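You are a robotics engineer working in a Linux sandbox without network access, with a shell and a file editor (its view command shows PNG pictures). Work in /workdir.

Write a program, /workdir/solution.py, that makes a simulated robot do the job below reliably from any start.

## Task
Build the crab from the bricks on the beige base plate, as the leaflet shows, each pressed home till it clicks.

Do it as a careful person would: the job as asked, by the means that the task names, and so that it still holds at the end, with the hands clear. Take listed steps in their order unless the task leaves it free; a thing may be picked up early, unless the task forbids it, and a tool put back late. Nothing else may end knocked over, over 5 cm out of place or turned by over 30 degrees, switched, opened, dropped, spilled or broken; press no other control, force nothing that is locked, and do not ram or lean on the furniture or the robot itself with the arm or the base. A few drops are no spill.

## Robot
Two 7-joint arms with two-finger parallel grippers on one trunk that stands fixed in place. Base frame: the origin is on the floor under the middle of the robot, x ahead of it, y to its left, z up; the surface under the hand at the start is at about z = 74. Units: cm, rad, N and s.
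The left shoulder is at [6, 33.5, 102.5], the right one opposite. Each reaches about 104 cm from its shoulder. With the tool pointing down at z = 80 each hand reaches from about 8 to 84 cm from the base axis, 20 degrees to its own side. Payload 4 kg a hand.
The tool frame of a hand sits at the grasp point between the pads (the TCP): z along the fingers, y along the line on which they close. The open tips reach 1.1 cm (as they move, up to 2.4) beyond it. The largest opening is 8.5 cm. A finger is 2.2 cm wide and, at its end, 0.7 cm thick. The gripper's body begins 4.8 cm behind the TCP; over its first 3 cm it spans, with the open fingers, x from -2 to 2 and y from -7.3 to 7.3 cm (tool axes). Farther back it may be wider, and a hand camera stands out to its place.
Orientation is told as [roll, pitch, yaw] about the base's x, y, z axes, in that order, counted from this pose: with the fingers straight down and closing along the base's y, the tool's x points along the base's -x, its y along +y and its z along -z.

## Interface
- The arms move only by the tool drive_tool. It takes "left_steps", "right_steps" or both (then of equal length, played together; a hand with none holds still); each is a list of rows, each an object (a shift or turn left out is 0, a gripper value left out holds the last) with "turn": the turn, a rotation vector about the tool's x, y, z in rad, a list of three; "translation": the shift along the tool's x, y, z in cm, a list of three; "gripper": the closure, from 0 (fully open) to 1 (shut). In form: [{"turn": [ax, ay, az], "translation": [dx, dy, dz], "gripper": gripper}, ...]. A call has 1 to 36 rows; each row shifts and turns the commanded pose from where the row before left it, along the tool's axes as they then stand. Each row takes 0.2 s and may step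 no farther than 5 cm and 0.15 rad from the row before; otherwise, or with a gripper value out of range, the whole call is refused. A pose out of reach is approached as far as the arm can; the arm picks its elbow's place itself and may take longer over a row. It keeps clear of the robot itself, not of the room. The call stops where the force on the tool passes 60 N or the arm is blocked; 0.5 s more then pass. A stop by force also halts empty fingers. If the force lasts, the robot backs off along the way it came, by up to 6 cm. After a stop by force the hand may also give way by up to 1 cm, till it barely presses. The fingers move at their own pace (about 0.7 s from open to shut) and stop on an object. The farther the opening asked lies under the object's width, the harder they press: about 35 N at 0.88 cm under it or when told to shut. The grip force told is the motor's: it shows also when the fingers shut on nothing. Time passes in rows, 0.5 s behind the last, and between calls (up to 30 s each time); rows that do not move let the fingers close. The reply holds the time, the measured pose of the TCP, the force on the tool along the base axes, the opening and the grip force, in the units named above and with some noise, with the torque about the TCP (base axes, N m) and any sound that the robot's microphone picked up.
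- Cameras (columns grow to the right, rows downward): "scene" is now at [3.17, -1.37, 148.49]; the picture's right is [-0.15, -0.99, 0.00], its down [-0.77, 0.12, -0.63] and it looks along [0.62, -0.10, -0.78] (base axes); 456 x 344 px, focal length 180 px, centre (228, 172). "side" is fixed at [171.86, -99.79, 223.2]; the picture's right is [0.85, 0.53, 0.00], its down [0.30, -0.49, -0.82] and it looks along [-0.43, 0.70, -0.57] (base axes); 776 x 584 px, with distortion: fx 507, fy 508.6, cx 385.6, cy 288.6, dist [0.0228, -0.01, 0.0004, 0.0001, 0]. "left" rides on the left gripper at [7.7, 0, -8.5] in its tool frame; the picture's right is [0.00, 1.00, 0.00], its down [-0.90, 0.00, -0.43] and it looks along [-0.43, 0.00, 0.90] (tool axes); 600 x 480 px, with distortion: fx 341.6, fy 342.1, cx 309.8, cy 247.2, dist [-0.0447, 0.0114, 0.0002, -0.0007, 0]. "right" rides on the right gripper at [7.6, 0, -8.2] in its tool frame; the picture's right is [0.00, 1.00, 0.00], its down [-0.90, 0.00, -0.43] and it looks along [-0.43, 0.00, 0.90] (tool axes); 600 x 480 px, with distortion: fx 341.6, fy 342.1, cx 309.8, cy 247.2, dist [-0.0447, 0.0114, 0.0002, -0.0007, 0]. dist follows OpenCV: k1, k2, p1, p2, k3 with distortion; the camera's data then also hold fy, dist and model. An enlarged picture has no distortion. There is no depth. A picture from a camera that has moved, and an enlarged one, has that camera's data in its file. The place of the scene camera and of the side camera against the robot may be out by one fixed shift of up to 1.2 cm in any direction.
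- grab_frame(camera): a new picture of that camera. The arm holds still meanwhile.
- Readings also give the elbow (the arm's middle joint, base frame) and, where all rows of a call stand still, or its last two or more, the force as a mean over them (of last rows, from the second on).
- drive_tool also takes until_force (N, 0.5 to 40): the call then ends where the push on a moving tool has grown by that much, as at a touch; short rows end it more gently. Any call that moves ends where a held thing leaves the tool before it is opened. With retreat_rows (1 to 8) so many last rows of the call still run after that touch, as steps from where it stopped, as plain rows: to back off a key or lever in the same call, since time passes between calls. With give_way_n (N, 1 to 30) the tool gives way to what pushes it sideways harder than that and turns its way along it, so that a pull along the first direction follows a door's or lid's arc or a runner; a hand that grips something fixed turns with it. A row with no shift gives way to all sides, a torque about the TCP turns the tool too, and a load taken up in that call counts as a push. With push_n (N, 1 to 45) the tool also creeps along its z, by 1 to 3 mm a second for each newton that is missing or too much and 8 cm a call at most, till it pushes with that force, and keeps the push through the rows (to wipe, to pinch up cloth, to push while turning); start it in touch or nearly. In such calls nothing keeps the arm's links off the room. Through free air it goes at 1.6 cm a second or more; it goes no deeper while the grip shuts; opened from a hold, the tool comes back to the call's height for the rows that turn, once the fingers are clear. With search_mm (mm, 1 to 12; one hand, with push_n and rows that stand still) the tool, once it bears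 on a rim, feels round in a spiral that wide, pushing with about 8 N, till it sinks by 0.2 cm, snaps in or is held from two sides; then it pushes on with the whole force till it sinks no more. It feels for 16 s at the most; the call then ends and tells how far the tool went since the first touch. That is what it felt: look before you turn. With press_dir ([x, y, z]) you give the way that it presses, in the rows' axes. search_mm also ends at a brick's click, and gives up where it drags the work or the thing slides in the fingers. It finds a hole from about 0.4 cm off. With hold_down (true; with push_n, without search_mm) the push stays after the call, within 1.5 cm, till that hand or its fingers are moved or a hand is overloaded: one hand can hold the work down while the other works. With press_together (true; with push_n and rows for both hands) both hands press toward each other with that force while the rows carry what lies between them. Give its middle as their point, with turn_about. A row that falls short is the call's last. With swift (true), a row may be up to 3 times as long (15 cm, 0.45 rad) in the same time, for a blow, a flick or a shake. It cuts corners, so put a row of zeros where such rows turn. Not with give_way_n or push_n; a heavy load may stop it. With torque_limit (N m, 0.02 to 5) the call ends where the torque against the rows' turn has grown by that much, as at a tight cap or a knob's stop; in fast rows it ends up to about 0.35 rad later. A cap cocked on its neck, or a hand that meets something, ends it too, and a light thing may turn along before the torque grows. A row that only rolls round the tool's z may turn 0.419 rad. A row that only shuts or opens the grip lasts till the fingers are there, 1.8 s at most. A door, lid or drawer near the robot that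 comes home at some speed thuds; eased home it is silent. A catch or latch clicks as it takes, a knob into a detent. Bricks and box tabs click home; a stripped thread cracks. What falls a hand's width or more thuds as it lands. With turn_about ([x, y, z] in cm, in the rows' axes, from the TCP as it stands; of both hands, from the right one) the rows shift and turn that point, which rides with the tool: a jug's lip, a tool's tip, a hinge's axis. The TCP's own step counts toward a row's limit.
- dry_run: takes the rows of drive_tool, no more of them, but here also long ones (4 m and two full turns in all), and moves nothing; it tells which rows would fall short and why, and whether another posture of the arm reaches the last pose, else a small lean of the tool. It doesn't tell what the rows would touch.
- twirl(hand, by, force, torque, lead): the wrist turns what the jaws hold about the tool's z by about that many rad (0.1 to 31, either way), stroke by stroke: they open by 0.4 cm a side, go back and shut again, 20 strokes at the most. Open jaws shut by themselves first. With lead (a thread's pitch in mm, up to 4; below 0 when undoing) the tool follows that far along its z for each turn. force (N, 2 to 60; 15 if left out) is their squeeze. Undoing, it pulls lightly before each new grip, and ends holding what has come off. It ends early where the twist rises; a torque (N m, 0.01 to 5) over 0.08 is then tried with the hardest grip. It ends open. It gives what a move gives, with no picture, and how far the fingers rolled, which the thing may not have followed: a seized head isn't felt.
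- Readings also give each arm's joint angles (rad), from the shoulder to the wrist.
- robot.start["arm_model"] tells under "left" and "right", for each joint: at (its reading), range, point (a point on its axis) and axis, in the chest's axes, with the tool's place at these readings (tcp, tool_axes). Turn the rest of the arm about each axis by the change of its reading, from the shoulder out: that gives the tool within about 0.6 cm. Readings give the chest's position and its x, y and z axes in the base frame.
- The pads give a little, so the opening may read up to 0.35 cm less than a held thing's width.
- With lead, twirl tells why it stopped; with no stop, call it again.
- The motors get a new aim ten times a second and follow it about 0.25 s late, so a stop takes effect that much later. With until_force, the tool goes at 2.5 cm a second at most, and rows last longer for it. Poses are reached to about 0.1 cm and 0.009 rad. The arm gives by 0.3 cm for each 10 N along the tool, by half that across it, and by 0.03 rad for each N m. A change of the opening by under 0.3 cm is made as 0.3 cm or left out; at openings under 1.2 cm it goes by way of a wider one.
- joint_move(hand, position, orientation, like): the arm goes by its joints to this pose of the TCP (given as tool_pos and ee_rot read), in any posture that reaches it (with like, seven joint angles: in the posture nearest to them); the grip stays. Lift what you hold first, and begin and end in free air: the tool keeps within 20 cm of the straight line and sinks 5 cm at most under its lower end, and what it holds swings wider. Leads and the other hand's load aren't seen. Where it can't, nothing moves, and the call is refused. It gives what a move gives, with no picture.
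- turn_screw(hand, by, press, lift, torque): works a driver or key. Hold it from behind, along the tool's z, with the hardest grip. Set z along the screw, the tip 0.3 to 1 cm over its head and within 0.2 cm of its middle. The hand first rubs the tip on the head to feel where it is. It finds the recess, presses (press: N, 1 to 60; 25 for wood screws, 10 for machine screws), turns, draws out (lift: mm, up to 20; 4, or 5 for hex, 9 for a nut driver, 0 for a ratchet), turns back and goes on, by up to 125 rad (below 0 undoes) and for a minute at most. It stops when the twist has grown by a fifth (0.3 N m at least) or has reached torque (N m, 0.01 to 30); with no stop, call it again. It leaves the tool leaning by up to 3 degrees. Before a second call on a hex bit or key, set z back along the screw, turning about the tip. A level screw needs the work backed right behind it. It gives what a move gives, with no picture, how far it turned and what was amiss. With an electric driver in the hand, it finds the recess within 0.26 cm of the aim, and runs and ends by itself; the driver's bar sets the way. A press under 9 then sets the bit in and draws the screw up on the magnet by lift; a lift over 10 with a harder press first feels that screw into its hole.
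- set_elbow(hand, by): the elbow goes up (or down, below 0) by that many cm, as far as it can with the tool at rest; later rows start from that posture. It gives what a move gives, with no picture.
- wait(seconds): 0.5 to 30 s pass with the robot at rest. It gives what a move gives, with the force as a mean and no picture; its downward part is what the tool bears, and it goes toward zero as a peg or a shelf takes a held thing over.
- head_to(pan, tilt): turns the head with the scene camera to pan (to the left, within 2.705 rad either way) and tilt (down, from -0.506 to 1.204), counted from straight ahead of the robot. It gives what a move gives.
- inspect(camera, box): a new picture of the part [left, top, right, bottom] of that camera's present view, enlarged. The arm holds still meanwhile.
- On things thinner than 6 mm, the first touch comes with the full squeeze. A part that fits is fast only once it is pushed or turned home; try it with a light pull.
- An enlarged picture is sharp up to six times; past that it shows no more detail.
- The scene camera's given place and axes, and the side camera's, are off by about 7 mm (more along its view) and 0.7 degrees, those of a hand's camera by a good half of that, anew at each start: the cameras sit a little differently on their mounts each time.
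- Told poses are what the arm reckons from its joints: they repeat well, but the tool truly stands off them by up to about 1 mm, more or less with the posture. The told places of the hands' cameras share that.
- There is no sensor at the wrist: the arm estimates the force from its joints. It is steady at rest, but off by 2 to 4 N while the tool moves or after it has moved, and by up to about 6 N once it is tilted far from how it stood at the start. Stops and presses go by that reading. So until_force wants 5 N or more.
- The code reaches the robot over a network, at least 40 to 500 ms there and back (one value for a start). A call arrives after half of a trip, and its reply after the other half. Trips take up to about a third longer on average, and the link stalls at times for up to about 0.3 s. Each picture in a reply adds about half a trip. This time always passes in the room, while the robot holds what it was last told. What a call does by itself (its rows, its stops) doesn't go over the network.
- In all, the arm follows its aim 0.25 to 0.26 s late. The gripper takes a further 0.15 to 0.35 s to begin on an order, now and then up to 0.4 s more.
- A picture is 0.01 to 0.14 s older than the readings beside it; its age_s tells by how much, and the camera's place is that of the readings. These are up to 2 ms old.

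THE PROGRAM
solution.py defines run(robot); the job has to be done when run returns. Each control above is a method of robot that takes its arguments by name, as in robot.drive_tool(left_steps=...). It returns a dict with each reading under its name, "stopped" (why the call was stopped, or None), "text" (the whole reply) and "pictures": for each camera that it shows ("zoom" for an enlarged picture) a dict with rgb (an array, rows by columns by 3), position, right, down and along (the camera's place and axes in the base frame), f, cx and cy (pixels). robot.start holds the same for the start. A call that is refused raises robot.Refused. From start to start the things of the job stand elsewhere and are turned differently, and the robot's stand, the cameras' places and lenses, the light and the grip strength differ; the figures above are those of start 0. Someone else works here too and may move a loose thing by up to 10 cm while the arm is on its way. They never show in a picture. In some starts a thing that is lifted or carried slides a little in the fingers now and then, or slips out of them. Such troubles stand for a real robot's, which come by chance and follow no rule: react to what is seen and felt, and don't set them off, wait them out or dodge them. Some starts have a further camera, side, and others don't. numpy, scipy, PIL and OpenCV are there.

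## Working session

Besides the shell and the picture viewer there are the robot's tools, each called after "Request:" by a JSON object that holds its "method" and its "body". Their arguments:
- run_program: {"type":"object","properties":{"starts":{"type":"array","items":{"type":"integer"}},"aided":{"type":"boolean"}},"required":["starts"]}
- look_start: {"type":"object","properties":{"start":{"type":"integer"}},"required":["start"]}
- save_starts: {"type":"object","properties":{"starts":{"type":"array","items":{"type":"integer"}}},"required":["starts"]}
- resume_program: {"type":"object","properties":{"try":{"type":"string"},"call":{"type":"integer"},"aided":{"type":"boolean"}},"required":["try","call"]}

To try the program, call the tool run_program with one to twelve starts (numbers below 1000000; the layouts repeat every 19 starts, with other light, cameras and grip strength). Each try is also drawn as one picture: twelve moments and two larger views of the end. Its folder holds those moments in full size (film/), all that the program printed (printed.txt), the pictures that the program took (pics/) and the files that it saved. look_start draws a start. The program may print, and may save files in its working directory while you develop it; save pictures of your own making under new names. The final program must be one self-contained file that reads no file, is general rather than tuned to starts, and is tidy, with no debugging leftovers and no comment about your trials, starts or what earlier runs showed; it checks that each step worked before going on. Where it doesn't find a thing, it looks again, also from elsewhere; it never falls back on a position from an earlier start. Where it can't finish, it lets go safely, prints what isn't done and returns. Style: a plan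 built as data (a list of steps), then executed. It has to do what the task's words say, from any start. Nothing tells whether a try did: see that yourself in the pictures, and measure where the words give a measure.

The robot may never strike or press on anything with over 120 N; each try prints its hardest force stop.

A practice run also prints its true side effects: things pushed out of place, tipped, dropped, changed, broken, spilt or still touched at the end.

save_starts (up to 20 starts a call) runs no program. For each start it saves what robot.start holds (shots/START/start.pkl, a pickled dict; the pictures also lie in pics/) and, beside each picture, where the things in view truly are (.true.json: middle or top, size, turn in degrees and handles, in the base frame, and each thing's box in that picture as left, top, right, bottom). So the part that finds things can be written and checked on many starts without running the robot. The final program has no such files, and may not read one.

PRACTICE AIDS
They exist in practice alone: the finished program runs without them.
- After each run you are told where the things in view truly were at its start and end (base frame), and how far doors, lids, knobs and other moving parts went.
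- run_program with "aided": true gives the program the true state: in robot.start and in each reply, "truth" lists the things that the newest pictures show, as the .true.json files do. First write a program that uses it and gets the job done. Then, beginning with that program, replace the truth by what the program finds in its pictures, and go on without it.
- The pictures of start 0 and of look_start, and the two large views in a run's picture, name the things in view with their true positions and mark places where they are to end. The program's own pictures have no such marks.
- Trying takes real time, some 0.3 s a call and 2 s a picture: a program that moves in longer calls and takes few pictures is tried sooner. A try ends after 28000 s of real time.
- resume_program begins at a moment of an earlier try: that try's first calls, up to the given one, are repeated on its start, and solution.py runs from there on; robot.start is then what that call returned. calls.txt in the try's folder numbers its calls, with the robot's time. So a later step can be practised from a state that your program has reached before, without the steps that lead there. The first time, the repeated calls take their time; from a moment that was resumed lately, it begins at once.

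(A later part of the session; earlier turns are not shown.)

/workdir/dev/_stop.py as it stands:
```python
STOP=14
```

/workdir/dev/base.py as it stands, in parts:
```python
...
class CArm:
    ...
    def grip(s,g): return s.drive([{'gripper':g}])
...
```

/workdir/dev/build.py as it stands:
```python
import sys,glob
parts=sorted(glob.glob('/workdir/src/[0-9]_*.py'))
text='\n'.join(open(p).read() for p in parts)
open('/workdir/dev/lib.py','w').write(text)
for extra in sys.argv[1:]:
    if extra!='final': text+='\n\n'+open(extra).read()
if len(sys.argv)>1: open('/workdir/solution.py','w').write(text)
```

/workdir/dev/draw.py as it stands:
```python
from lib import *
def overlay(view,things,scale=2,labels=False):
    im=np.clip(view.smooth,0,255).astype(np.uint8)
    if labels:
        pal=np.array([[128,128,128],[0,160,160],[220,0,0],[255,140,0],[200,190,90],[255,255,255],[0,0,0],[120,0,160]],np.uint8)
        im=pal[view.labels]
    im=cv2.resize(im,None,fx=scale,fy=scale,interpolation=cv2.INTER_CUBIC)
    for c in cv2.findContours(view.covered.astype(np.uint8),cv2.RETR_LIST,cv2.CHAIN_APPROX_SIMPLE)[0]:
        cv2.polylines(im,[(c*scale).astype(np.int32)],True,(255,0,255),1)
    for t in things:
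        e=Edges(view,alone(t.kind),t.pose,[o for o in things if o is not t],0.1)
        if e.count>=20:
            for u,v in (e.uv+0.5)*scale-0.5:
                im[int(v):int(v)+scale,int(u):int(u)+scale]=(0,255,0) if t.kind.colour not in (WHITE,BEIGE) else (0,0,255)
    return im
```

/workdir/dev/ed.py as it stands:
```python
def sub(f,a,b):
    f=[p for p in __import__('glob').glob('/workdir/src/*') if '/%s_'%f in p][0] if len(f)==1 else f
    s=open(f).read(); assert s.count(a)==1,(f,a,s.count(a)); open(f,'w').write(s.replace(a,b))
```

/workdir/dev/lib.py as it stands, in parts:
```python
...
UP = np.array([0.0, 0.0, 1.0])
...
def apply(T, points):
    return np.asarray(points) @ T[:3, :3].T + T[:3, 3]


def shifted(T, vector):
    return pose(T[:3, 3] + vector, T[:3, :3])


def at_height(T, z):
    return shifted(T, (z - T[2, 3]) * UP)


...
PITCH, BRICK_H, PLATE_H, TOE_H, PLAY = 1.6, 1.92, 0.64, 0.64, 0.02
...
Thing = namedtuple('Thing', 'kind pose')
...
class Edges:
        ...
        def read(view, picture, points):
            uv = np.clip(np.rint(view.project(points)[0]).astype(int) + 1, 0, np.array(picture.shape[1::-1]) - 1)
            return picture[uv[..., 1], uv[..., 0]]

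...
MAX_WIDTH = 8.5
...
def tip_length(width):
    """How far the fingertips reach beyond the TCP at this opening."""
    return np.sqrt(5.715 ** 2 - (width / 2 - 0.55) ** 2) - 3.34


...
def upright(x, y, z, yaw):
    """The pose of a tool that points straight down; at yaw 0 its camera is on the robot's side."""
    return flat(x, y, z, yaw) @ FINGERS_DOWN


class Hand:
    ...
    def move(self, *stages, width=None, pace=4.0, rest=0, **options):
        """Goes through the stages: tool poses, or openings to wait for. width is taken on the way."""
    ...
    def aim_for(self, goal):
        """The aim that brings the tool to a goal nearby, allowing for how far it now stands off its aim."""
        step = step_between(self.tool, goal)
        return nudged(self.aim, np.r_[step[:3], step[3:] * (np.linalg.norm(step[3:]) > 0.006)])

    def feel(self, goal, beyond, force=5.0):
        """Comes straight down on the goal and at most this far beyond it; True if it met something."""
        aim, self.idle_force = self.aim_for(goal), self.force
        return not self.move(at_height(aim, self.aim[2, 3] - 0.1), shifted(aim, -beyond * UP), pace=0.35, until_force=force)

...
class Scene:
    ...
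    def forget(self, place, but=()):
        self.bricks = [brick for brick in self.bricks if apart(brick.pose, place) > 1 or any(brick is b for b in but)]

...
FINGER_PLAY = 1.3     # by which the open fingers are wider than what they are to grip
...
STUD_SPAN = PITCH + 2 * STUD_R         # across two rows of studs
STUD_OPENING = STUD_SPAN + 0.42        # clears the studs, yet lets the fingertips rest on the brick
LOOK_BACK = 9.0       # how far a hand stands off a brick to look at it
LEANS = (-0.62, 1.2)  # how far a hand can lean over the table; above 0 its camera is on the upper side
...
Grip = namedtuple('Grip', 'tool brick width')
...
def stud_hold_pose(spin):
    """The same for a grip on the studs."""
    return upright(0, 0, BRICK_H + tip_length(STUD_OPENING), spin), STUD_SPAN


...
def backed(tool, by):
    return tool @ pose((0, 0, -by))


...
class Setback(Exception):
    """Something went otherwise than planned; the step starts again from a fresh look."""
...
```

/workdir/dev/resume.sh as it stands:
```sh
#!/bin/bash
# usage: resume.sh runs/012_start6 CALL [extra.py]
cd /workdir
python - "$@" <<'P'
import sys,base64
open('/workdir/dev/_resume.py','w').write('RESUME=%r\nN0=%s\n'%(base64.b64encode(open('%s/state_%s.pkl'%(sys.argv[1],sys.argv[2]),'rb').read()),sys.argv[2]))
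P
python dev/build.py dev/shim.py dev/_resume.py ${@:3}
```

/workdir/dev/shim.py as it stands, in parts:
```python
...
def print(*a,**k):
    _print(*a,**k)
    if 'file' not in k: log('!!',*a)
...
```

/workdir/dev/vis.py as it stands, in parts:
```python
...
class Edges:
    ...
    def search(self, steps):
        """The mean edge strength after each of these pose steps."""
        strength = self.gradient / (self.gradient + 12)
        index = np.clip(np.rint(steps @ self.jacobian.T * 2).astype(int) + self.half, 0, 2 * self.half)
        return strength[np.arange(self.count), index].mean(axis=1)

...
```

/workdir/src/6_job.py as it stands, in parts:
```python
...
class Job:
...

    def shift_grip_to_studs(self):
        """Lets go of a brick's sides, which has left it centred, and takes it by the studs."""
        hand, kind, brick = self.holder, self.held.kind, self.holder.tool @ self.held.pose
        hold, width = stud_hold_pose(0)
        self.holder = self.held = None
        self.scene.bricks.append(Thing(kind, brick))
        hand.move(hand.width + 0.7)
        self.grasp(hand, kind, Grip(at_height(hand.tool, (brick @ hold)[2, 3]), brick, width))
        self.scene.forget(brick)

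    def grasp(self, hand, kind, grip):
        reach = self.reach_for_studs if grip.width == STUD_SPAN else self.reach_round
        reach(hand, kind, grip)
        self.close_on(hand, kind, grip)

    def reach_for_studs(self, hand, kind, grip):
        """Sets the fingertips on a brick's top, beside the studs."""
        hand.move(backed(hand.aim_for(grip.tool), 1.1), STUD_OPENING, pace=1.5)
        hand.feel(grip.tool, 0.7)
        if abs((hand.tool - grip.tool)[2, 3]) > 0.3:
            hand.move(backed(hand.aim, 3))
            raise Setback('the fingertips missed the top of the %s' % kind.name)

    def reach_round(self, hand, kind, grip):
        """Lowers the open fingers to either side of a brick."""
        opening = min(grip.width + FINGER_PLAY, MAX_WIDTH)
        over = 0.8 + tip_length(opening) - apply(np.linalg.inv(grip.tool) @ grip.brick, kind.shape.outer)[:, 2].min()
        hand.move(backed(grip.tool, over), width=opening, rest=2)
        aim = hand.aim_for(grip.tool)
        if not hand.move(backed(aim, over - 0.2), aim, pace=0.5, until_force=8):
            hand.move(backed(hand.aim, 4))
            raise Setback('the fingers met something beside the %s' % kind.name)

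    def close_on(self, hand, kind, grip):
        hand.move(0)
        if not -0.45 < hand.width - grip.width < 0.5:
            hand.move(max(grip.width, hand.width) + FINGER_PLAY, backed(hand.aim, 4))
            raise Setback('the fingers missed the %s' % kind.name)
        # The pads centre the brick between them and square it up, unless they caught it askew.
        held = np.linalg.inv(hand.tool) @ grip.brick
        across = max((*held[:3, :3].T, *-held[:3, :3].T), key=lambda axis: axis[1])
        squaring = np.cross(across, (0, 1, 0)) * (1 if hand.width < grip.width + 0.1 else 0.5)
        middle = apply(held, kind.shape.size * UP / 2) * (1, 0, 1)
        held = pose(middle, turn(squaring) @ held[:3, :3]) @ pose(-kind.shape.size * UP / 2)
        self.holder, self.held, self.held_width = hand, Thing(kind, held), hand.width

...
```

```bash
cd /workdir && dev/S 450 531 runs/025_start12 | grep -v 'truth\|saw' | cut -c1-150 | head -110
```

```text
.450 894 r 16 [61.66 -13.13 89.06] [.003 -.002 1.93] F [-.1 .4 -.5] w 8.51 .1
 stray red 2x6(61.52 -13.20 77.04 y163.3 t.4) [0. -.01 1. ]
> grip_in_place step8[12] red 2x6(61.52 -13.20 77.04 y163.3 t.4) #451 755s
< grip_in_place grip(61.52 -13.20 81.26 y163.3 t.0)w2.53
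.452 915 r 31 [61.68 -13.09 90.28] [-.002 .0 -.293] F [.1 1.5 -.5] w 4.81 .0
.454 918 r 7 [61.57 -13.19 82.27] [-.003 .0 -.295] F [.0 .7 1.1] w 3.0 .1
.455 920 r 6 [61.58 -13.18 81.03] [-.003 .0 -.295] F [-1.3 .0 -.1] w 3.0 .0 touch
.456 921 r 1 [61.59 -13.2 81.06] [-.003 .0 -.295] F [-1.6 -.2 .1] w 2.93 19.8
!! trying again as the red 2x6 has slid in the fingers
> look_at_work #457 773s
.458 923 r 5 [62.41 -9.61 88.11] [.002 .004 -.213] F [.4 1.5 .7] w 2.93 19.7
> put_down step=step8[12] #459 776s
.460 926 r 8 [59.54 -25.54 81.24] [-.002 .0 -.522] F [.4 .3 .1] w 2.89 19.8
.461 929 r 12 [59.58 -25.51 78.29] [-.002 .001 -.522] F [.1 .6 1.2] w 2.89 19.9 touch
.462 931 r 4 [59.53 -25.59 81.37] [.0 .0 -.522] F [-1.1 .1 .2] w 4.2 .0
== state 462 built 12
> take step8[12] #462 784s
> pick right red 2x6(59.54 -25.50 74.05 y-29.8 t.0) grip(59.54 -25.50 77.03 y150.2 t.0)w3.16 #462 784s
.463 932 r 3 [59.49 -25.51 86.11] [.0 .0 -.522] F [.4 -.1 .1] w 5.47 .1
.465 935 r 4 [59.5 -25.52 79.29] [-.002 .0 -.522] F [-1.3 .1 .2] w 4.48 .1
.466 937 r 6 [59.57 -25.57 76.98] [-.002 .0 -.522] F [.0 .4 .9] w 4.48 .0
.467 939 r 1 [59.62 -25.59 77.0] [.0 .0 -.522] F [-.9 .8 .1] w 3.15 19.9
> shift_grip_to_studs #467 790s
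.468 940 r 1 [59.62 -25.59 77.0] [.0 .0 -.522] F [-.8 .7 .1] w 3.88 .0
.469 942 r 3 [59.57 -25.5 79.36] [.0 -.002 -.522] F [-.5 .0 -.3] w 2.96 .0
.470 944 r 6 [59.69 -25.64 78.15] [.0 -.002 -.522] F [-.5 1.0 .3] w 3.04 .7 touch
.471 946 r 1 [59.69 -25.65 78.3] [.002 -.003 -.522] F [-.8 1.8 3.2] w 2.56 19.3
> lower_to_seat step8[12] #471 795s
.472 948 r 7 [61.71 -12.87 84.34] [.0 -.005 -.288] F [-.9 .9 -.2] w 2.56 19.6
 fit red 2x6 (61.66 -12.75 80.12 y-16.6 t.1) d [.111 .081 .013 -0. .001 -.001] o.78 e196
 fit red 2x6 (61.67 -12.75 80.12 y-16.6 t.1) d [.114 .08 .009 -0. 0. -.001] o.78 e196
 fit red 2x6 (61.61 -12.94 80.12 y-16.6 t.2) d [.095 .02 .011 .001 .004 -0. ] o.45 e21
 fit red 2x6 (61.67 -12.75 80.12 y-16.6 t.1) d [.075 -.053 .009 -0. 0. -.001] o.78 e195
 fit beige base plate (59.48 -8.88 74.08 y-106.5 t.1) d [.064 -.005 .03 -.001 .002 0. ] o.73 e1449
 fit beige base plate (59.48 -8.88 74.08 y-106.5 t.1) d [-0. 0. -0. -0. 0. 0.] o.73 e1450
.474 951 r 6 [61.63 -13.19 81.91] [.0 -.004 -.29] F [.7 1.9 .8] w 2.56 19.1
> touch_down step8[12] #474 802s
 fit red 2x6 (61.57 -13.10 77.66 y-16.6 t.1) d [.001 -.001 -.002 -0. -0. 0. ] o.75 e193
 fit red 2x6 (61.58 -13.10 77.65 y-16.6 t.1) d [.007 -.003 -.008 -.001 -.001 0. ] o.76 e193
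 fit beige base plate (59.48 -8.90 74.06 y-106.5 t.1) d [.004 -.015 -.016 -0. -0. 0. ] o.73 e1327
.476 954 r 5 [61.66 -13.0 81.18] [.0 -.006 -.29] F [.5 2.5 2.2] w 2.56 19.4 touch
< touch_down (61.69 -13.00 80.87 y163.5 t.2)
> find_studs step8[12] (61.69 -13.00 80.87 y163.5 t.2) #476 807s
.477 959 r 24 [61.67 -12.8 81.18] [.0 .005 -.282] F [-.7 .9 5.0] w 2.56 19.1
 fit red 2x6 (61.58 -12.68 76.97 y-16.2 t.4) d [.001 -0. .01 -.001 -.002 0. ] o.73 e184
 fit red 2x6 (61.61 -12.68 76.95 y-16.2 t.0) d [.025 -.007 -.005 -.003 -.009 .001] o.74 e192
 fit beige base plate (59.41 -8.71 74.09 y-106.2 t.1) d [-.075 .182 .032 0. 0. .005] o.74 e1292
< find_studs True
.479 961 r 3 [61.66 -12.82 81.17] [.005 .005 -.283] F [.5 1.6 8.7] w 2.56 18.8
.480 962 r 1 [61.65 -12.82 81.18] [-.003 .007 -.283] F [-.6 -.3 -1.2] w 2.56 19.5
> stand_back step8[12] #480 834s
.481 963 r 3 [61.68 -12.86 83.73] [.005 .009 -.283] F [-.3 1.1 .1] w 3.48 .1
.482 965 r 4 [61.65 -12.85 86.24] [.004 .009 -.281] F [.0 .6 .9] w 6.0 .0
 fit beige base plate (59.36 -8.75 74.06 y-106.2 t.1) d [-.053 -.039 .014 -.001 .001 .002] o.72 e1644
 fit beige base plate (59.36 -8.75 74.06 y-106.1 t.1) d [-0. -0. 0. -0. 0. 0.] o.72 e1642
 fit red 2x6 (61.58 -12.72 76.90 y-16.2 t.2) d [.036 -.005 .277 .004 -.003 -0. ] o.76 e233
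< stand_back [.035 .005 .277 .005 -.001 -0. ]
> press step8[12] [0. 0. 2.34] #483 838s
.484 968 r 3 [61.51 -12.71 82.66] [.0 .007 -.281] F [-1.0 .5 .4] w .0 15.8
.485 970 r 6 [61.59 -12.69 81.56] [.0 .007 -.281] F [-.7 -.1 2.4] w .0 10.1 touch
.486 971 r 4 [61.58 -12.7 81.55] [.0 .004 -.281] F [-.5 1.0 10.5] w .0 10.0
.487 973 r 4 [61.56 -12.7 81.52] [.0 .0 -.281] F [1.0 2.0 19.3] w .0 10.3
.488 974 r 4 [61.56 -12.73 81.27] [-.002 .009 -.283] F [1.7 .5 22.5] w .0 10.2 heard: click
.489 975 r 2 [61.53 -12.74 81.34] [.002 .007 -.283] F [-.8 -.3 .5] w .0 16.8
> stand_back step8[12] #489 857s
.490 976 r 2 [61.58 -12.73 83.86] [.002 .007 -.283] F [-.5 .4 1.2] w .0 15.8
.491 978 r 4 [61.58 -12.73 86.34] [-.003 .003 -.283] F [-1.5 .9 -.7] w 6.0 .0
 fit beige base plate (59.37 -8.77 74.09 y-106.2 t.1) d [.011 -.017 .041 -.001 .002 -0. ] o.72 e1715
 fit beige base plate (59.37 -8.77 74.09 y-106.2 t.1) d [-0. -0. 0. -0. 0. 0.] o.72 e1714
 fit red 2x6 (61.61 -12.78 76.54 y-16.2 t.8) d [.053 -.044 -.103 -.014 -.004 -.001] o.73 e217
< stand_back [.064 -.028 -.103 -.012 -.008 -.001]
> shows_built step8[12] [.064 -.028 -.103 -.012 -.008 -.001] #492 860s
< shows_built True
== state 492 built 13
> take step9[13] #492 860s
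> pick left red 2x4(82.54 28.62 74.07 y76.0 t.0) grip(82.29 28.64 76.49 y-14.1 t8.0)w6.36 #492 860s
.493 981 r 8 [49.93 -36.05 94.13] [.002 -.002 -.688] F [.2 1.2 -.2] w 6.0 .1
.494 986 l 20 [80.99 28.6 85.72] [-.033 .142 2.897] F [.3 1.1 1.9] w 8.47 .1
.496 989 l 4 [81.95 28.56 79.04] [-.024 .144 2.897] F [.3 1.2 1.8] w 7.68 .0
.497 991 l 6 [82.22 28.52 76.54] [-.029 .136 2.892] F [1.1 .9 1.6] w 7.68 .0
.498 992 l 1 [82.22 28.52 76.59] [-.029 .136 2.892] F [1.3 .8 1.6] w 6.37 19.4
> put_down step=step9[13] #498 870s
.499 996 l 14 [58.95 8.12 79.95] [-.007 .134 1.574] F [.2 1.5 2.2] w 6.37 19.9
.500 999 l 12 [59.14 8.24 76.62] [.004 .134 1.567] F [.3 .8 2.3] w 6.37 19.8 touch
.501 1001 l 4 [59.09 8.73 80.2] [.002 .136 1.567] F [.9 .1 1.4] w 7.68 .2
> pick right red 2x4(59.13 7.99 74.11 y-.2 t.0) grip(59.13 7.99 77.09 y179.8 t.0)w3.16 #501 878s
.502 1004 l 9 [49.8 36.12 94.1] [-.004 .002 2.061] F [.2 .4 .8] w 7.68 .1
.503 1007 r 12 [58.77 8.06 86.21] [-.002 -.002 .002] F [-1.3 1.0 1.8] w 5.53 .0
.505 1010 r 4 [58.65 7.99 79.4] [-.002 -.002 .002] F [-.8 1.2 .5] w 4.52 .0
.506 1012 r 6 [58.9 7.9 77.0] [-.002 -.002 .002] F [-.5 .7 1.0] w 4.52 .0
.507 1014 r 1 [58.89 7.98 77.06] [-.001 -.002 .007] F [-.5 .2 .9] w 3.15 19.8
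> lower_to_seat step9[13] #507 887s
.508 1016 r 9 [63.86 -10.03 83.3] [.002 -.003 -.276] F [.0 .1 -.1] w 3.15 19.8
 fit red 2x4 (63.92 -9.97 80.29 y-15.5 t.1) d [.034 .103 .01 -.001 -.001 .005] o.69 e134
 fit red 2x4 (63.92 -9.97 80.29 y-15.5 t.1) d [.031 .104 .014 -.001 -0. .006] o.69 e134
 fit red 2x4 (63.87 -10.17 80.27 y-15.7 t.1) d [.018 .039 -.003 -.001 .001 .002] o.47 e22
 fit red 2x4 (63.92 -9.97 80.29 y-15.5 t.1) d [-.005 -.03 .011 -.001 -.001 .006] o.69 e136
 fit beige base plate (59.39 -8.78 74.07 y-106.1 t.1) d [-.084 -.008 .026 -.001 .002 -0. ] o.72 e1393
 fit beige base plate (59.39 -8.78 74.07 y-106.1 t.1) d [-0. -0. 0. 0. 0. -0.] o.72 e1394
.510 1018 r 2 [63.94 -10.17 82.52] [.002 -.004 -.284] F [-.9 .9 .4] w 3.15 19.7
> touch_down step9[13] #510 892s
 fit red 2x4 (63.98 -10.10 79.55 y-16.0 t.1) d [.004 -.001 -.002 -0. 0. 0. ] o.73 e141
 fit red 2x4 (63.99 -10.10 79.54 y-15.8 t.2) d [.017 -.002 -.016 -0. -.001 .003] o.75 e144
 fit beige base plate (59.39 -8.78 74.10 y-106.1 t.1) d [.003 -.003 .024 0. -0. 0. ] o.72 e1362
.512 1021 r 4 [63.94 -10.16 81.88] [.002 -.004 -.284] F [-.4 .8 .8] w 3.15 19.8 touch
< touch_down (63.92 -10.20 81.58 y163.5 t.0)
> find_studs step9[13] (63.92 -10.20 81.58 y163.5 t.0) #512 896s
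.513 1026 r 24 [63.85 -10.02 81.86] [-.003 .006 -.286] F [.3 1.1 5.8] w 3.15 19.7
 fit red 2x4 (63.90 -9.98 78.87 y-16.1 t.4) d [.003 .002 -.001 -0. -0. 0. ] o.73 e139
 fit red 2x4 (63.91 -9.98 78.86 y-16.0 t.3) d [.015 -.001 -.013 -.001 -.002 .002] o.74 e141
```

```bash
cd /workdir && python dev/views.py runs/025_start12 457 478 2>&1 | tail -3
```

```text
(no output)
```

View /workdir/dev/a.png

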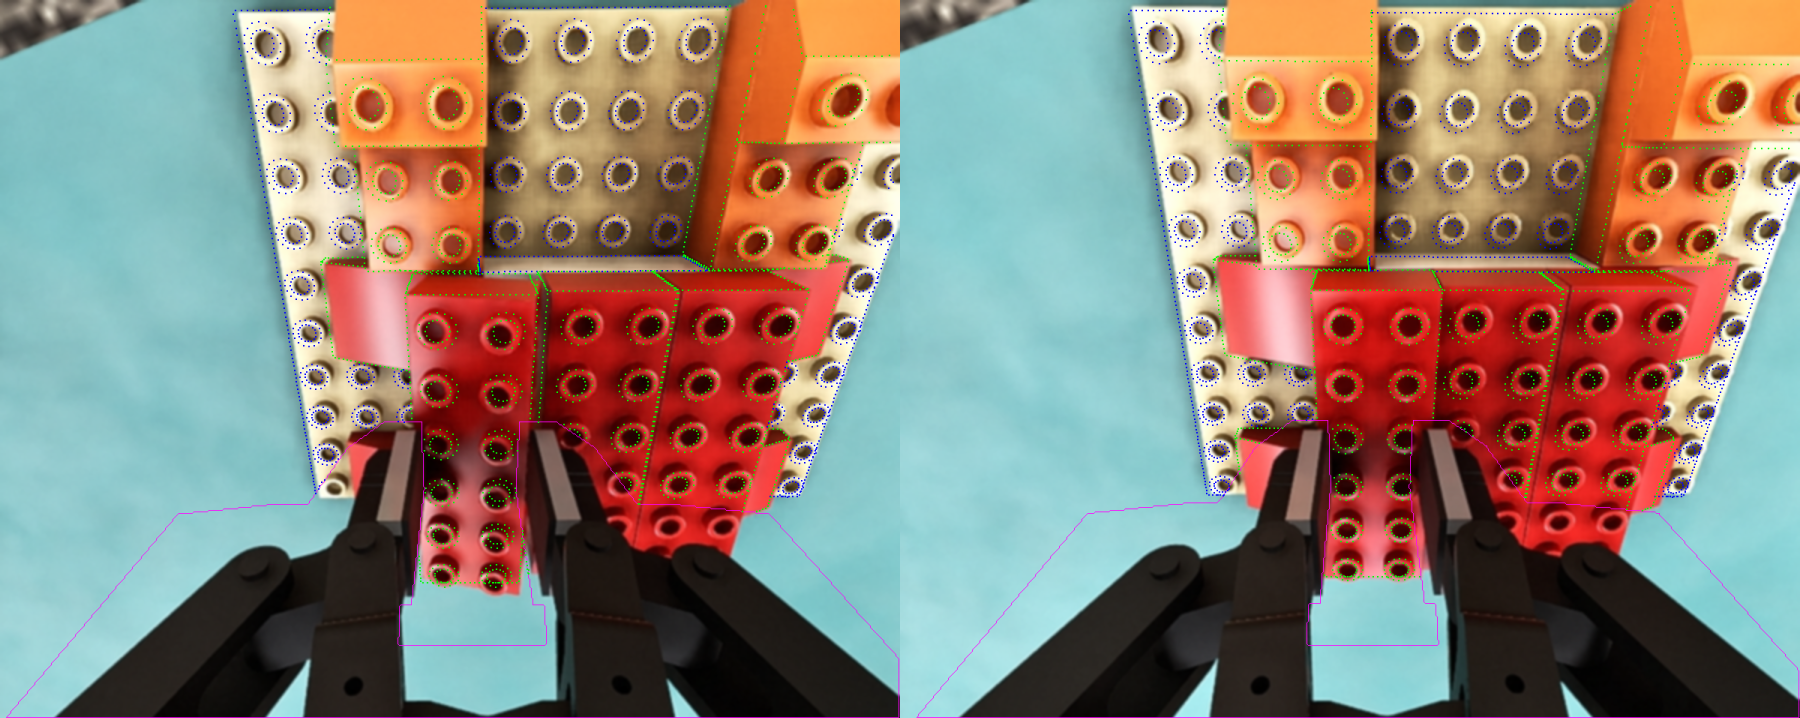

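```bash
cd /workdir && python - <<'E'
import sys; sys.path.insert(0,'dev')
from ed import sub
sub('6','''        if abs((hand.tool - grip.tool)[2, 3]) > 0.3:
            hand.move(backed(hand.aim, 3))
            raise Setback('the fingertips missed the top of the %s' % kind.name)
''','''        sunk = (grip.tool - hand.tool)[2, 3]
        if not -0.27 < sunk < 0.45:
            hand.move(backed(hand.aim, 3))
            raise Setback('the fingertips missed the top of the %s' % kind.name)
        if sunk > 0.14:     # over the rounded rim
            hand.move(shifted(hand.aim, sunk * UP), rest=1)
''')
E
echo "STOP=13" > dev/_stop.py; bash dev/resume.sh runs/024_start12 445 dev/_stop.py
```

```text
(no output)
```

Request:
{"method": "resume_program", "body": {"try": "024_start12", "call": 445, "aided": true}}

```text
start 12: the program ran to its end; ended at 1035 s after 65 calls; force stops 0; side effects: none; picture: runs/026_start12/film.png
truly, at the start (base frame, cm): beige base plate middle [69.8, -8.3, 74.5], turned -105.0 degrees; white two-by-four brick middle [71.2, 25.7, 75.2], turned 83.0 degrees; white two-by-four brick middle [71.8, 10.2, 75.2], turned -92.0 degrees; red two-by-three sloped brick middle [54.8, -51.1, 75.2], turned -123.0 degrees; red two-by-three sloped brick middle [79.3, 19.7, 75.2], turned -97.0 degrees; red two-by-three sloped brick middle [78.9, -29.5, 75.2], turned 87.0 degrees; red two-by-three sloped brick middle [63.7, -48.4, 75.2], turned -105.0 degrees; orange two-by-four brick middle [81.3, 9.3, 75.2], turned -66.0 degrees; orange two-by-four brick middle [56.4, 8.8, 75.2], turned 95.0 degrees; orange two-by-two sloped brick middle [57.6, -24.3, 75.2], turned 98.0 degrees; orange two-by-two sloped brick middle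 [70.6, 16.8, 75.2], turned -86.0 degrees; red two-by-six brick middle [70.9, -33.8, 75.2], turned -96.0 degrees; red two-by-six brick middle [64.5, -34.1, 75.2], turned -86.0 degrees; red two-by-six brick middle [65.0, 16.5, 75.2], turned -99.0 degrees; red two-by-four brick middle [82.6, 28.6, 75.2], turned 76.0 degrees; red two-by-four sloped brick middle [63.0, 30.8, 75.2], turned 4.0 degrees
truly, at the end (base frame, cm): beige base plate middle [60.3, -19.3, 74.5], turned -111.0 degrees; white two-by-four brick middle [60.3, -19.3, 75.8], turned -111.0 degrees; red two-by-three sloped brick middle [58.3, -24.5, 75.8], turned -111.0 degrees; red two-by-three sloped brick middle [64.2, -26.8, 75.8], turned -111.0 degrees; red two-by-three sloped brick middle [62.3, -14.0, 75.8], turned 69.0 degrees; red two-by-three sloped brick middle [68.3, -16.3, 75.8], turned 69.0 degrees; orange two-by-four brick middle [54.1, -22.0, 75.8], turned -21.0 degrees; orange two-by-four brick middle [57.6, -13.0, 75.8], turned 159.0 degrees; orange two-by-two sloped brick middle [56.1, -12.5, 77.7], turned 159.0 degrees; orange two-by-two sloped brick middle [52.6, -21.4, 77.7], turned 159.0 degrees; red two-by-six brick middle [62.1, -23.4, 77.7], turned 159.0 degrees; red two-by-six brick middle [63.3, -20.4, 77.7], turned -21.0 degrees; red two-by-six brick middle [64.4, -17.4, 77.7], turned 159.0 degrees; red two-by-four brick middle [82.6, 28.6, 75.2], turned 76.0 degrees; red two-by-four sloped brick middle [63.0, 30.8, 75.2], turned 4.0 degrees; red two-by-four sloped brick middle [56.6, -39.6, 75.2], turned 10.0 degrees
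trying again, as the fingers missed the red 2x6 brick
trying again, as something lies where the red 2x6 brick was to go
not done: the red 2x4 brick of step 9
not done: the red 2x4 sloped brick of step 10
not done: the red 2x4 sloped brick of step 10
not done: the white 2x2 brick of step 11
not done: the white 2x2 brick of step 11
not done: the black round brick of step 12
not done: the black round brick of step 12
```

```bash
cd /workdir && dev/S 451 500 | grep -v 'truth\|saw' | cut -c1-130 | head -48
```

```text
 stray red 2x6(61.52 -13.19 77.03 y163.3 t.3) [0. -.01 1. ]
> grip_in_place step8[12] red 2x6(61.52 -13.19 77.03 y163.3 t.3) #451 24s
< grip_in_place grip(61.52 -13.19 81.25 y163.3 t.0)w2.53
.452 914 r 30 [61.67 -13.11 90.23] [-.004 .002 -.29] F [.2 .7 .4] w 4.81 .0
.454 917 r 7 [61.51 -13.19 82.35] [-.004 .002 -.292] F [-.5 .7 .5] w 3.0 .0
.455 919 r 6 [61.47 -13.15 80.87] [-.005 .002 -.292] F [-1.4 .7 -.7] w 3.0 .0 touch
.456 920 r 2 [61.5 -13.15 81.3] [-.004 .0 -.292] F [.0 2.2 -.4] w 3.0 .0
.457 926 r 1 [61.61 -13.0 81.62] [.0 -.002 -.29] F [-1.0 2.1 4.8] w .0 10.4
.458 928 r 2 [61.56 -13.17 85.35] [.0 .0 -.29] F [-1.1 1.8 -.8] w 3.88 .1
!! trying again as the fingers missed the red 2x6
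== state 458 built 12
> recover step8[12] #458 55s
.459 930 r 3 [61.57 -13.24 89.1] [.0 -.002 -.15] F [-.6 .5 1.0] w 8.51 .2
.461 935 r 17 [61.58 -13.2 89.1] [-.002 .003 -2.253] F [-.6 .1 .2] w 8.51 .0
.463 940 r 17 [61.6 -13.25 89.14] [.002 -.009 1.934] F [-.7 .2 1.0] w 8.51 .0
 stray red 2x6(61.51 -13.83 76.87 y162.8 t7.3) [0. -.13 .99]
> grip_in_place step8[12] red 2x6(61.51 -13.83 76.87 y162.8 t7.3) #464 79s
> righting_grip red 2x6(61.51 -13.83 76.87 y162.8 t7.3) #464 79s
< righting_grip [right,grip(61.35 -14.35 81.06 y-17.2 t7.3)w2.53]
.465 956 r 9 [61.06 -15.47 90.04] [-.131 .0 2.843] F [-.6 .7 .8] w 4.81 .0
.467 959 r 7 [61.24 -14.46 82.15] [-.131 .0 2.843] F [-.3 -.7 .8] w 2.93 .1
.468 961 r 6 [61.28 -14.37 80.96] [-.129 -.002 2.843] F [-1.3 -.4 1.4] w 2.96 .5 touch
.469 963 r 1 [61.3 -14.31 81.07] [-.133 .0 2.841] F [-1.5 .1 4.0] w 2.53 19.1
> put_down #469 96s
.470 966 r 7 [61.01 -27.02 81.39] [-.004 .004 2.615] F [-1.1 1.0 .6] w 2.53 19.6
.471 967 r 12 [60.96 -26.9 81.25] [-.004 .002 2.616] F [-1.8 .5 .9] w 2.53 20.2 touch
.472 974 r 29 [60.91 -26.92 88.14] [.0 .002 -.283] F [-.9 .6 1.2] w 2.53 20.0
!! trying again as something lies where the red 2x6 was to go
> look_at_work #473 116s
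.474 977 r 5 [63.07 -19.63 88.05] [-.002 .0 -.143] F [-.3 .3 1.2] w 2.53 18.8
> put_down step=step8[12] #475 120s
.476 980 r 8 [61.38 -2.86 81.35] [.0 .0 -.517] F [.4 1.2 .8] w 2.53 19.7
.477 983 r 12 [61.58 -3.11 78.3] [-.002 .0 -.525] F [-.1 .0 1.8] w 2.53 20.0 touch
.478 985 r 4 [61.55 -3.06 81.31] [-.002 .005 -.524] F [-.5 .2 -.6] w 3.88 .1
== state 478 built 12
> take step8[12] #478 129s
> pick right red 2x6(61.56 -3.11 74.05 y-30.1 t.0) grip(61.56 -3.11 77.03 y149.9 t.0)w3.16 #478 129s
.479 986 r 3 [61.63 -3.12 86.0] [.001 .004 -.525] F [-1.1 -.6 .5] w 5.47 .1
.481 989 r 4 [61.46 -3.0 79.22] [.0 .004 -.525] F [-1.3 .2 .9] w 4.48 .0
.482 991 r 6 [61.35 -2.85 77.07] [.0 .004 -.525] F [-1.0 .9 1.0] w 4.48 .0
.483 993 r 1 [61.35 -2.84 77.09] [.0 .004 -.525] F [-1.1 1.0 1.2] w 3.15 19.4
> shift_grip_to_studs #483 136s
.484 994 r 1 [61.35 -2.84 77.09] [.0 .004 -.525] F [-1.0 .9 1.2] w 3.88 .1
.485 996 r 3 [61.42 -2.92 79.34] [.001 .004 -.525] F [.2 .1 -1.3] w 2.96 .2
.486 998 r 6 [61.33 -2.78 78.11] [.0 .004 -.525] F [-.6 .9 1.5] w 3.04 1.6 touch
.487 999 r 2 [61.34 -2.77 78.27] [.001 .004 -.525] F [-.8 .4 .7] w 2.96 .1
.488 1000 r 1 [61.34 -2.77 78.27] [.001 .004 -.525] F [-.9 .4 .8] w 2.53 19.9
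> lower_to_seat step8[12] #488 141s
```

```bash
cd /workdir && python - <<'E'
import sys; sys.path.insert(0,'dev')
from ed import sub
s=open('src/6_job.py').read()
a=s.index("    def shift_grip_to_studs(self):"); b=s.index("    def close_on(self")
s=s[:a]+'''    def shift_grip_to_studs(self):
        """Lets go of a brick's sides, which has left it centred, and sets the fingertips on it beside the studs."""
        hand, kind, brick = self.holder, self.held.kind, self.holder.tool @ self.held.pose
        opening = STUD_SPAN + 0.42
        grip = Grip(at_height(hand.tool, brick[2, 3] + BRICK_H + tip_length(opening)), brick, STUD_SPAN)
        self.holder = self.held = None
        self.scene.bricks.append(Thing(kind, brick))
        hand.move(hand.width + 0.7, shifted(hand.aim_for(grip.tool), 1.1 * UP), opening, pace=1.5)
        hand.feel(grip.tool, 0.7)
        sunk = (grip.tool - hand.tool)[2, 3]
        if not -0.27 < sunk < 0.4:
            hand.move(backed(hand.aim, 3))
            raise Setback('the fingertips missed the top of the %s' % kind.name)
        if sunk > 0.16:     # over the rounded rim
            hand.move(shifted(hand.aim, sunk * UP), rest=1)
        self.close_on(hand, kind, grip)
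        self.scene.forget(brick)

    def grasp(self, hand, kind, grip):
        """Lowers the open fingers to either side of a brick, or of its studs, and shuts them."""
        opening = min(grip.width + FINGER_PLAY, MAX_WIDTH)
        nearest = apply(np.linalg.inv(grip.tool) @ grip.brick, kind.shape.outer)[:, 2].min()
        over = 0.8 + tip_length(opening) - nearest
        hand.move(backed(grip.tool, over), width=opening, rest=2)
        for _ in range(3):
            aim = hand.aim_for(grip.tool)
            if not hand.move(backed(aim, over - 0.2), aim, pace=0.5, until_force=8):
                hand.move(backed(hand.aim, 4))
                raise Setback('the fingers met something beside the %s' % kind.name)
            if grip.width != STUD_SPAN or abs((grip.tool - hand.tool)[2, 3]) < 0.05:
                break
        self.close_on(hand, kind, grip)

'''+s[b:]
open('src/6_job.py','w').write(s)
sub('5','''STUD_OPENING = STUD_SPAN + 0.42        # clears the studs, yet lets the fingertips rest on the brick
''','')
sub('5',"return upright(0, 0, BRICK_H + tip_length(STUD_OPENING), spin), STUD_SPAN","return upright(0, 0, BRICK_H + tip_length(STUD_SPAN) - 0.08, spin), STUD_SPAN")
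E
bash dev/resume.sh runs/024_start12 445 dev/_stop.py
```

```text
(no output)
```

Request:
{"method": "resume_program", "body": {"try": "024_start12", "call": 445, "aided": true}}

```text
start 12: the program ran to its end; ended at 949 s after 31 calls; force stops 0; side effects: none; picture: runs/027_start12/film.png
truly, at the start (base frame, cm): beige base plate middle [69.8, -8.3, 74.5], turned -105.0 degrees; white two-by-four brick middle [71.2, 25.7, 75.2], turned 83.0 degrees; white two-by-four brick middle [71.8, 10.2, 75.2], turned -92.0 degrees; red two-by-three sloped brick middle [54.8, -51.1, 75.2], turned -123.0 degrees; red two-by-three sloped brick middle [79.3, 19.7, 75.2], turned -97.0 degrees; red two-by-three sloped brick middle [78.9, -29.5, 75.2], turned 87.0 degrees; red two-by-three sloped brick middle [63.7, -48.4, 75.2], turned -105.0 degrees; orange two-by-four brick middle [81.3, 9.3, 75.2], turned -66.0 degrees; orange two-by-four brick middle [56.4, 8.8, 75.2], turned 95.0 degrees; orange two-by-two sloped brick middle [57.6, -24.3, 75.2], turned 98.0 degrees; orange two-by-two sloped brick middle [70.6, 16.8, 75.2], turned -86.0 degrees; red two-by-six brick middle [70.9, -33.8, 75.2], turned -96.0 degrees; red two-by-six brick middle [64.5, -34.1, 75.2], turned -86.0 degrees; red two-by-six brick middle [65.0, 16.5, 75.2], turned -99.0 degrees; red two-by-four brick middle [82.6, 28.6, 75.2], turned 76.0 degrees; red two-by-four sloped brick middle [63.0, 30.8, 75.2], turned 4.0 degrees
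truly, at the end (base frame, cm): beige base plate middle [59.4, -8.7, 74.5], turned -107.0 degrees; white two-by-four brick middle [59.4, -8.7, 75.8], turned -107.0 degrees; red two-by-three sloped brick middle [57.8, -14.1, 75.8], turned -107.0 degrees; red two-by-three sloped brick middle [63.9, -15.9, 75.8], turned -107.0 degrees; red two-by-three sloped brick middle [61.0, -3.4, 75.8], turned 73.0 degrees; red two-by-three sloped brick middle [67.1, -5.2, 75.8], turned 73.0 degrees; orange two-by-four brick middle [53.4, -12.0, 75.8], turned -17.0 degrees; orange two-by-four brick middle [56.2, -2.8, 75.8], turned 163.0 degrees; orange two-by-two sloped brick middle [54.6, -2.3, 77.7], turned 163.0 degrees; orange two-by-two sloped brick middle [51.9, -11.5, 77.7], turned 163.0 degrees; red two-by-six brick middle [61.5, -12.7, 77.7], turned -17.0 degrees; red two-by-six brick middle [62.5, -9.6, 77.7], turned -17.0 degrees; red two-by-six brick middle [63.4, -6.6, 77.7], turned 163.0 degrees; red two-by-four brick middle [82.6, 28.6, 75.2], turned 76.0 degrees; red two-by-four sloped brick middle [63.0, 30.8, 75.2], turned 4.0 degrees; red two-by-four sloped brick middle [56.6, -39.6, 75.2], turned 10.0 degrees
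not done: the red 2x4 brick of step 9
not done: the red 2x4 sloped brick of step 10
not done: the red 2x4 sloped brick of step 10
not done: the white 2x2 brick of step 11
not done: the white 2x2 brick of step 11
not done: the black round brick of step 12
not done: the black round brick of step 12
```

```bash
cd /workdir && dev/S 451 500 | grep -v 'truth\|saw' | cut -c1-130 | head -40
```

```text
 stray red 2x6(61.52 -13.18 77.02 y163.4 t.4) [0. -.01 1. ]
> grip_in_place step8[12] red 2x6(61.52 -13.18 77.02 y163.4 t.4) #451 24s
< grip_in_place grip(61.52 -13.18 81.19 y163.4 t.0)w2.53
.452 914 r 31 [61.65 -13.08 90.23] [-.002 .003 -.288] F [.8 1.2 .0] w 4.81 .0
.454 916 r 4 [61.7 -13.12 82.43] [-.004 .003 -.29] F [-.2 .9 1.1] w 3.8 .0
.455 917 r 3 [61.53 -13.19 81.15] [-.004 .003 -.29] F [.0 .4 1.4] w 3.8 .1
.456 918 r 1 [61.55 -13.17 81.27] [-.002 .002 -.29] F [1.2 .4 3.0] w 2.56 19.9
> touch_down step8[12] #457 39s
 fit red 2x6 (61.60 -13.11 77.05 y-16.6 t.2) d [.001 -0. .001 -0. -0. -0. ] o.76 e188
 fit red 2x6 (61.60 -13.11 77.04 y-16.6 t.1) d [.004 -.001 -.001 -0. -.001 -0. ] o.76 e188
 fit beige base plate (59.52 -8.94 74.07 y-106.5 t.1) d [.035 .022 -.049 -.001 .002 0. ] o.73 e1263
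.459 920 r 3 [61.67 -13.07 81.24] [-.004 .003 -.29] F [.3 .9 1.2] w 2.56 20.2 touch
< touch_down (61.61 -13.00 80.86 y163.5 t.2)
> find_studs step8[12] (61.61 -13.00 80.86 y163.5 t.2) #459 44s
.460 926 r 24 [61.5 -12.77 81.16] [.002 .0 -.29] F [-.4 2.3 4.5] w 2.53 19.8
 fit red 2x6 (61.56 -12.69 76.94 y-16.7 t.0) d [-0. -.002 -.001 0. 0. 0. ] o.73 e188
 fit red 2x6 (61.56 -12.69 76.94 y-16.6 t.0) d [-.003 -0. .001 -0. .001 .002] o.73 e188
 fit beige base plate (59.40 -8.71 74.08 y-106.6 t.1) d [-.126 .229 .005 -0. -0. -.003] o.74 e1288
< find_studs True
.462 928 r 4 [61.48 -12.8 81.17] [.005 .002 -.286] F [.8 2.5 9.5] w 2.56 19.9
.463 929 r 1 [61.46 -12.71 81.27] [.005 .002 -.285] F [-.9 .4 .7] w 2.56 19.8
> stand_back step8[12] #463 73s
.464 932 r 3 [61.48 -12.79 83.75] [.005 .002 -.285] F [-1.0 .2 .7] w 3.48 .1
.465 933 r 4 [61.45 -12.76 86.25] [.005 .002 -.285] F [.1 .7 .5] w 6.0 .1
 fit beige base plate (59.34 -8.67 74.07 y-106.3 t.1) d [-.052 .038 .028 -0. .001 .005] o.72 e1612
 fit beige base plate (59.34 -8.67 74.07 y-106.3 t.1) d [-0. -0. 0. -0. 0. 0.] o.72 e1614
 fit red 2x6 (61.56 -12.65 76.90 y-16.3 t.5) d [.038 -.014 .266 .007 -.006 -0. ] o.77 e237
< stand_back [.04 -.003 .266 .009 -.003 0. ]
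> press step8[12] [0. 0. 2.34] #466 78s
.467 936 r 3 [61.48 -12.65 82.6] [.003 .002 -.285] F [-.6 .6 1.3] w .0 15.2
.468 938 r 6 [61.53 -12.62 81.57] [.005 .002 -.285] F [-1.3 .4 2.0] w .0 15.2 touch
.469 939 r 4 [61.5 -12.6 81.57] [.002 -.002 -.286] F [1.7 .9 11.6] w .0 9.5
.470 941 r 4 [61.48 -12.63 81.54] [.007 -.002 -.281] F [1.9 .6 19.3] w .0 9.9
.471 942 r 4 [61.49 -12.66 81.28] [.004 .002 -.283] F [2.7 1.7 24.8] w .0 15.3 heard: click
.472 943 r 2 [61.5 -12.63 81.37] [.002 .003 -.283] F [-2.1 .7 1.2] w .0 15.5
> stand_back step8[12] #472 94s
.473 944 r 2 [61.51 -12.62 83.86] [.002 .003 -.283] F [.0 .7 .1] w .0 15.3
.474 946 r 4 [61.53 -12.58 86.34] [.002 .005 -.285] F [-.8 1.6 .6] w 6.0 .1
 fit beige base plate (59.32 -8.68 74.06 y-106.3 t.1) d [-.024 -.011 .012 -.001 .002 0. ] o.72 e1747
 fit beige base plate (59.32 -8.68 74.06 y-106.3 t.1) d [-0. -0. -0. -0. 0. 0.] o.72 e1746
```

```bash
cd /workdir; cat > dev/t24.py <<'E'
import cv2,numpy as np,glob,re
ref=cv2.imread('/workdir/dev/leaflet.png'); print(ref.shape)
s=600/ref.shape[0]; ref=cv2.resize(ref,None,fx=s,fy=s,interpolation=cv2.INTER_AREA)
sift=cv2.SIFT_create(); k0,d0=sift.detectAndCompute(ref,None); bf=cv2.BFMatcher()
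runs={int(re.search(r'start(\d+)',r).group(1)):r for r in sorted(glob.glob('/workdir/runs/02[0-4]_start*'))}
tiles=[]
for st,run in sorted(runs.items()):
    best=(0,)
    for f in sorted(glob.glob(run+'/pics/*.png'))[:34]:
        im=cv2.imread(f); im=cv2.resize(im,None,fx=1.5,fy=1.5,interpolation=cv2.INTER_CUBIC)
        k,d=sift.detectAndCompute(im,None)
        m=[a for a,b in bf.knnMatch(d,d0,k=2) if a.distance<.8*b.distance]
        if len(m)<12: continue
        H,inl=cv2.findHomography(np.float32([k[a.queryIdx].pt for a in m]),np.float32([k0[a.trainIdx].pt for a in m]),cv2.RANSAC,4)
        if H is None or len({a.trainIdx for a,i in zip(m,inl) if i})<12: continue
        n=len({a.trainIdx for a,i in zip(m,inl) if i})
        if n>best[0]: best=(n,cv2.warpPerspective(im,H,ref.shape[1::-1]),f)
    print(st,best[0],best[-1])
    if best[0]: t=best[1].copy(); cv2.putText(t,str(st),(5,30),0,1,(255,0,0),2); tiles.append(t)
import pickle; pickle.dump((ref,tiles),open('/tmp/tiles.pkl','wb'))
E
timeout 550 python dev/t24.py
```

```text
(2100, 2970, 3)
0 246 /workdir/runs/022_start0/pics/050_zoom.png
1 258 /workdir/runs/020_start1/pics/042_zoom.png
2 139 /workdir/runs/020_start2/pics/040_zoom.png
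3 272 /workdir/runs/021_start3/pics/041_zoom.png
4 269 /workdir/runs/021_start4/pics/041_zoom.png
5 297 /workdir/runs/021_start5/pics/039_zoom.png
6 202 /workdir/runs/021_start6/pics/038_zoom.png
7 292 /workdir/runs/021_start7/pics/040_zoom.png
8 269 /workdir/runs/022_start8/pics/039_zoom.png
9 393 /workdir/runs/022_start9/pics/042_zoom.png
10 276 /workdir/runs/022_start10/pics/042_zoom.png
11 321 /workdir/runs/024_start11/pics/036_zoom.png
12 248 /workdir/runs/024_start12/pics/042_zoom.png
13 201 /workdir/runs/023_start13/pics/043_zoom.png
14 178 /workdir/runs/024_start14/pics/049_zoom.png
15 300 /workdir/runs/024_start15/pics/039_zoom.png
```

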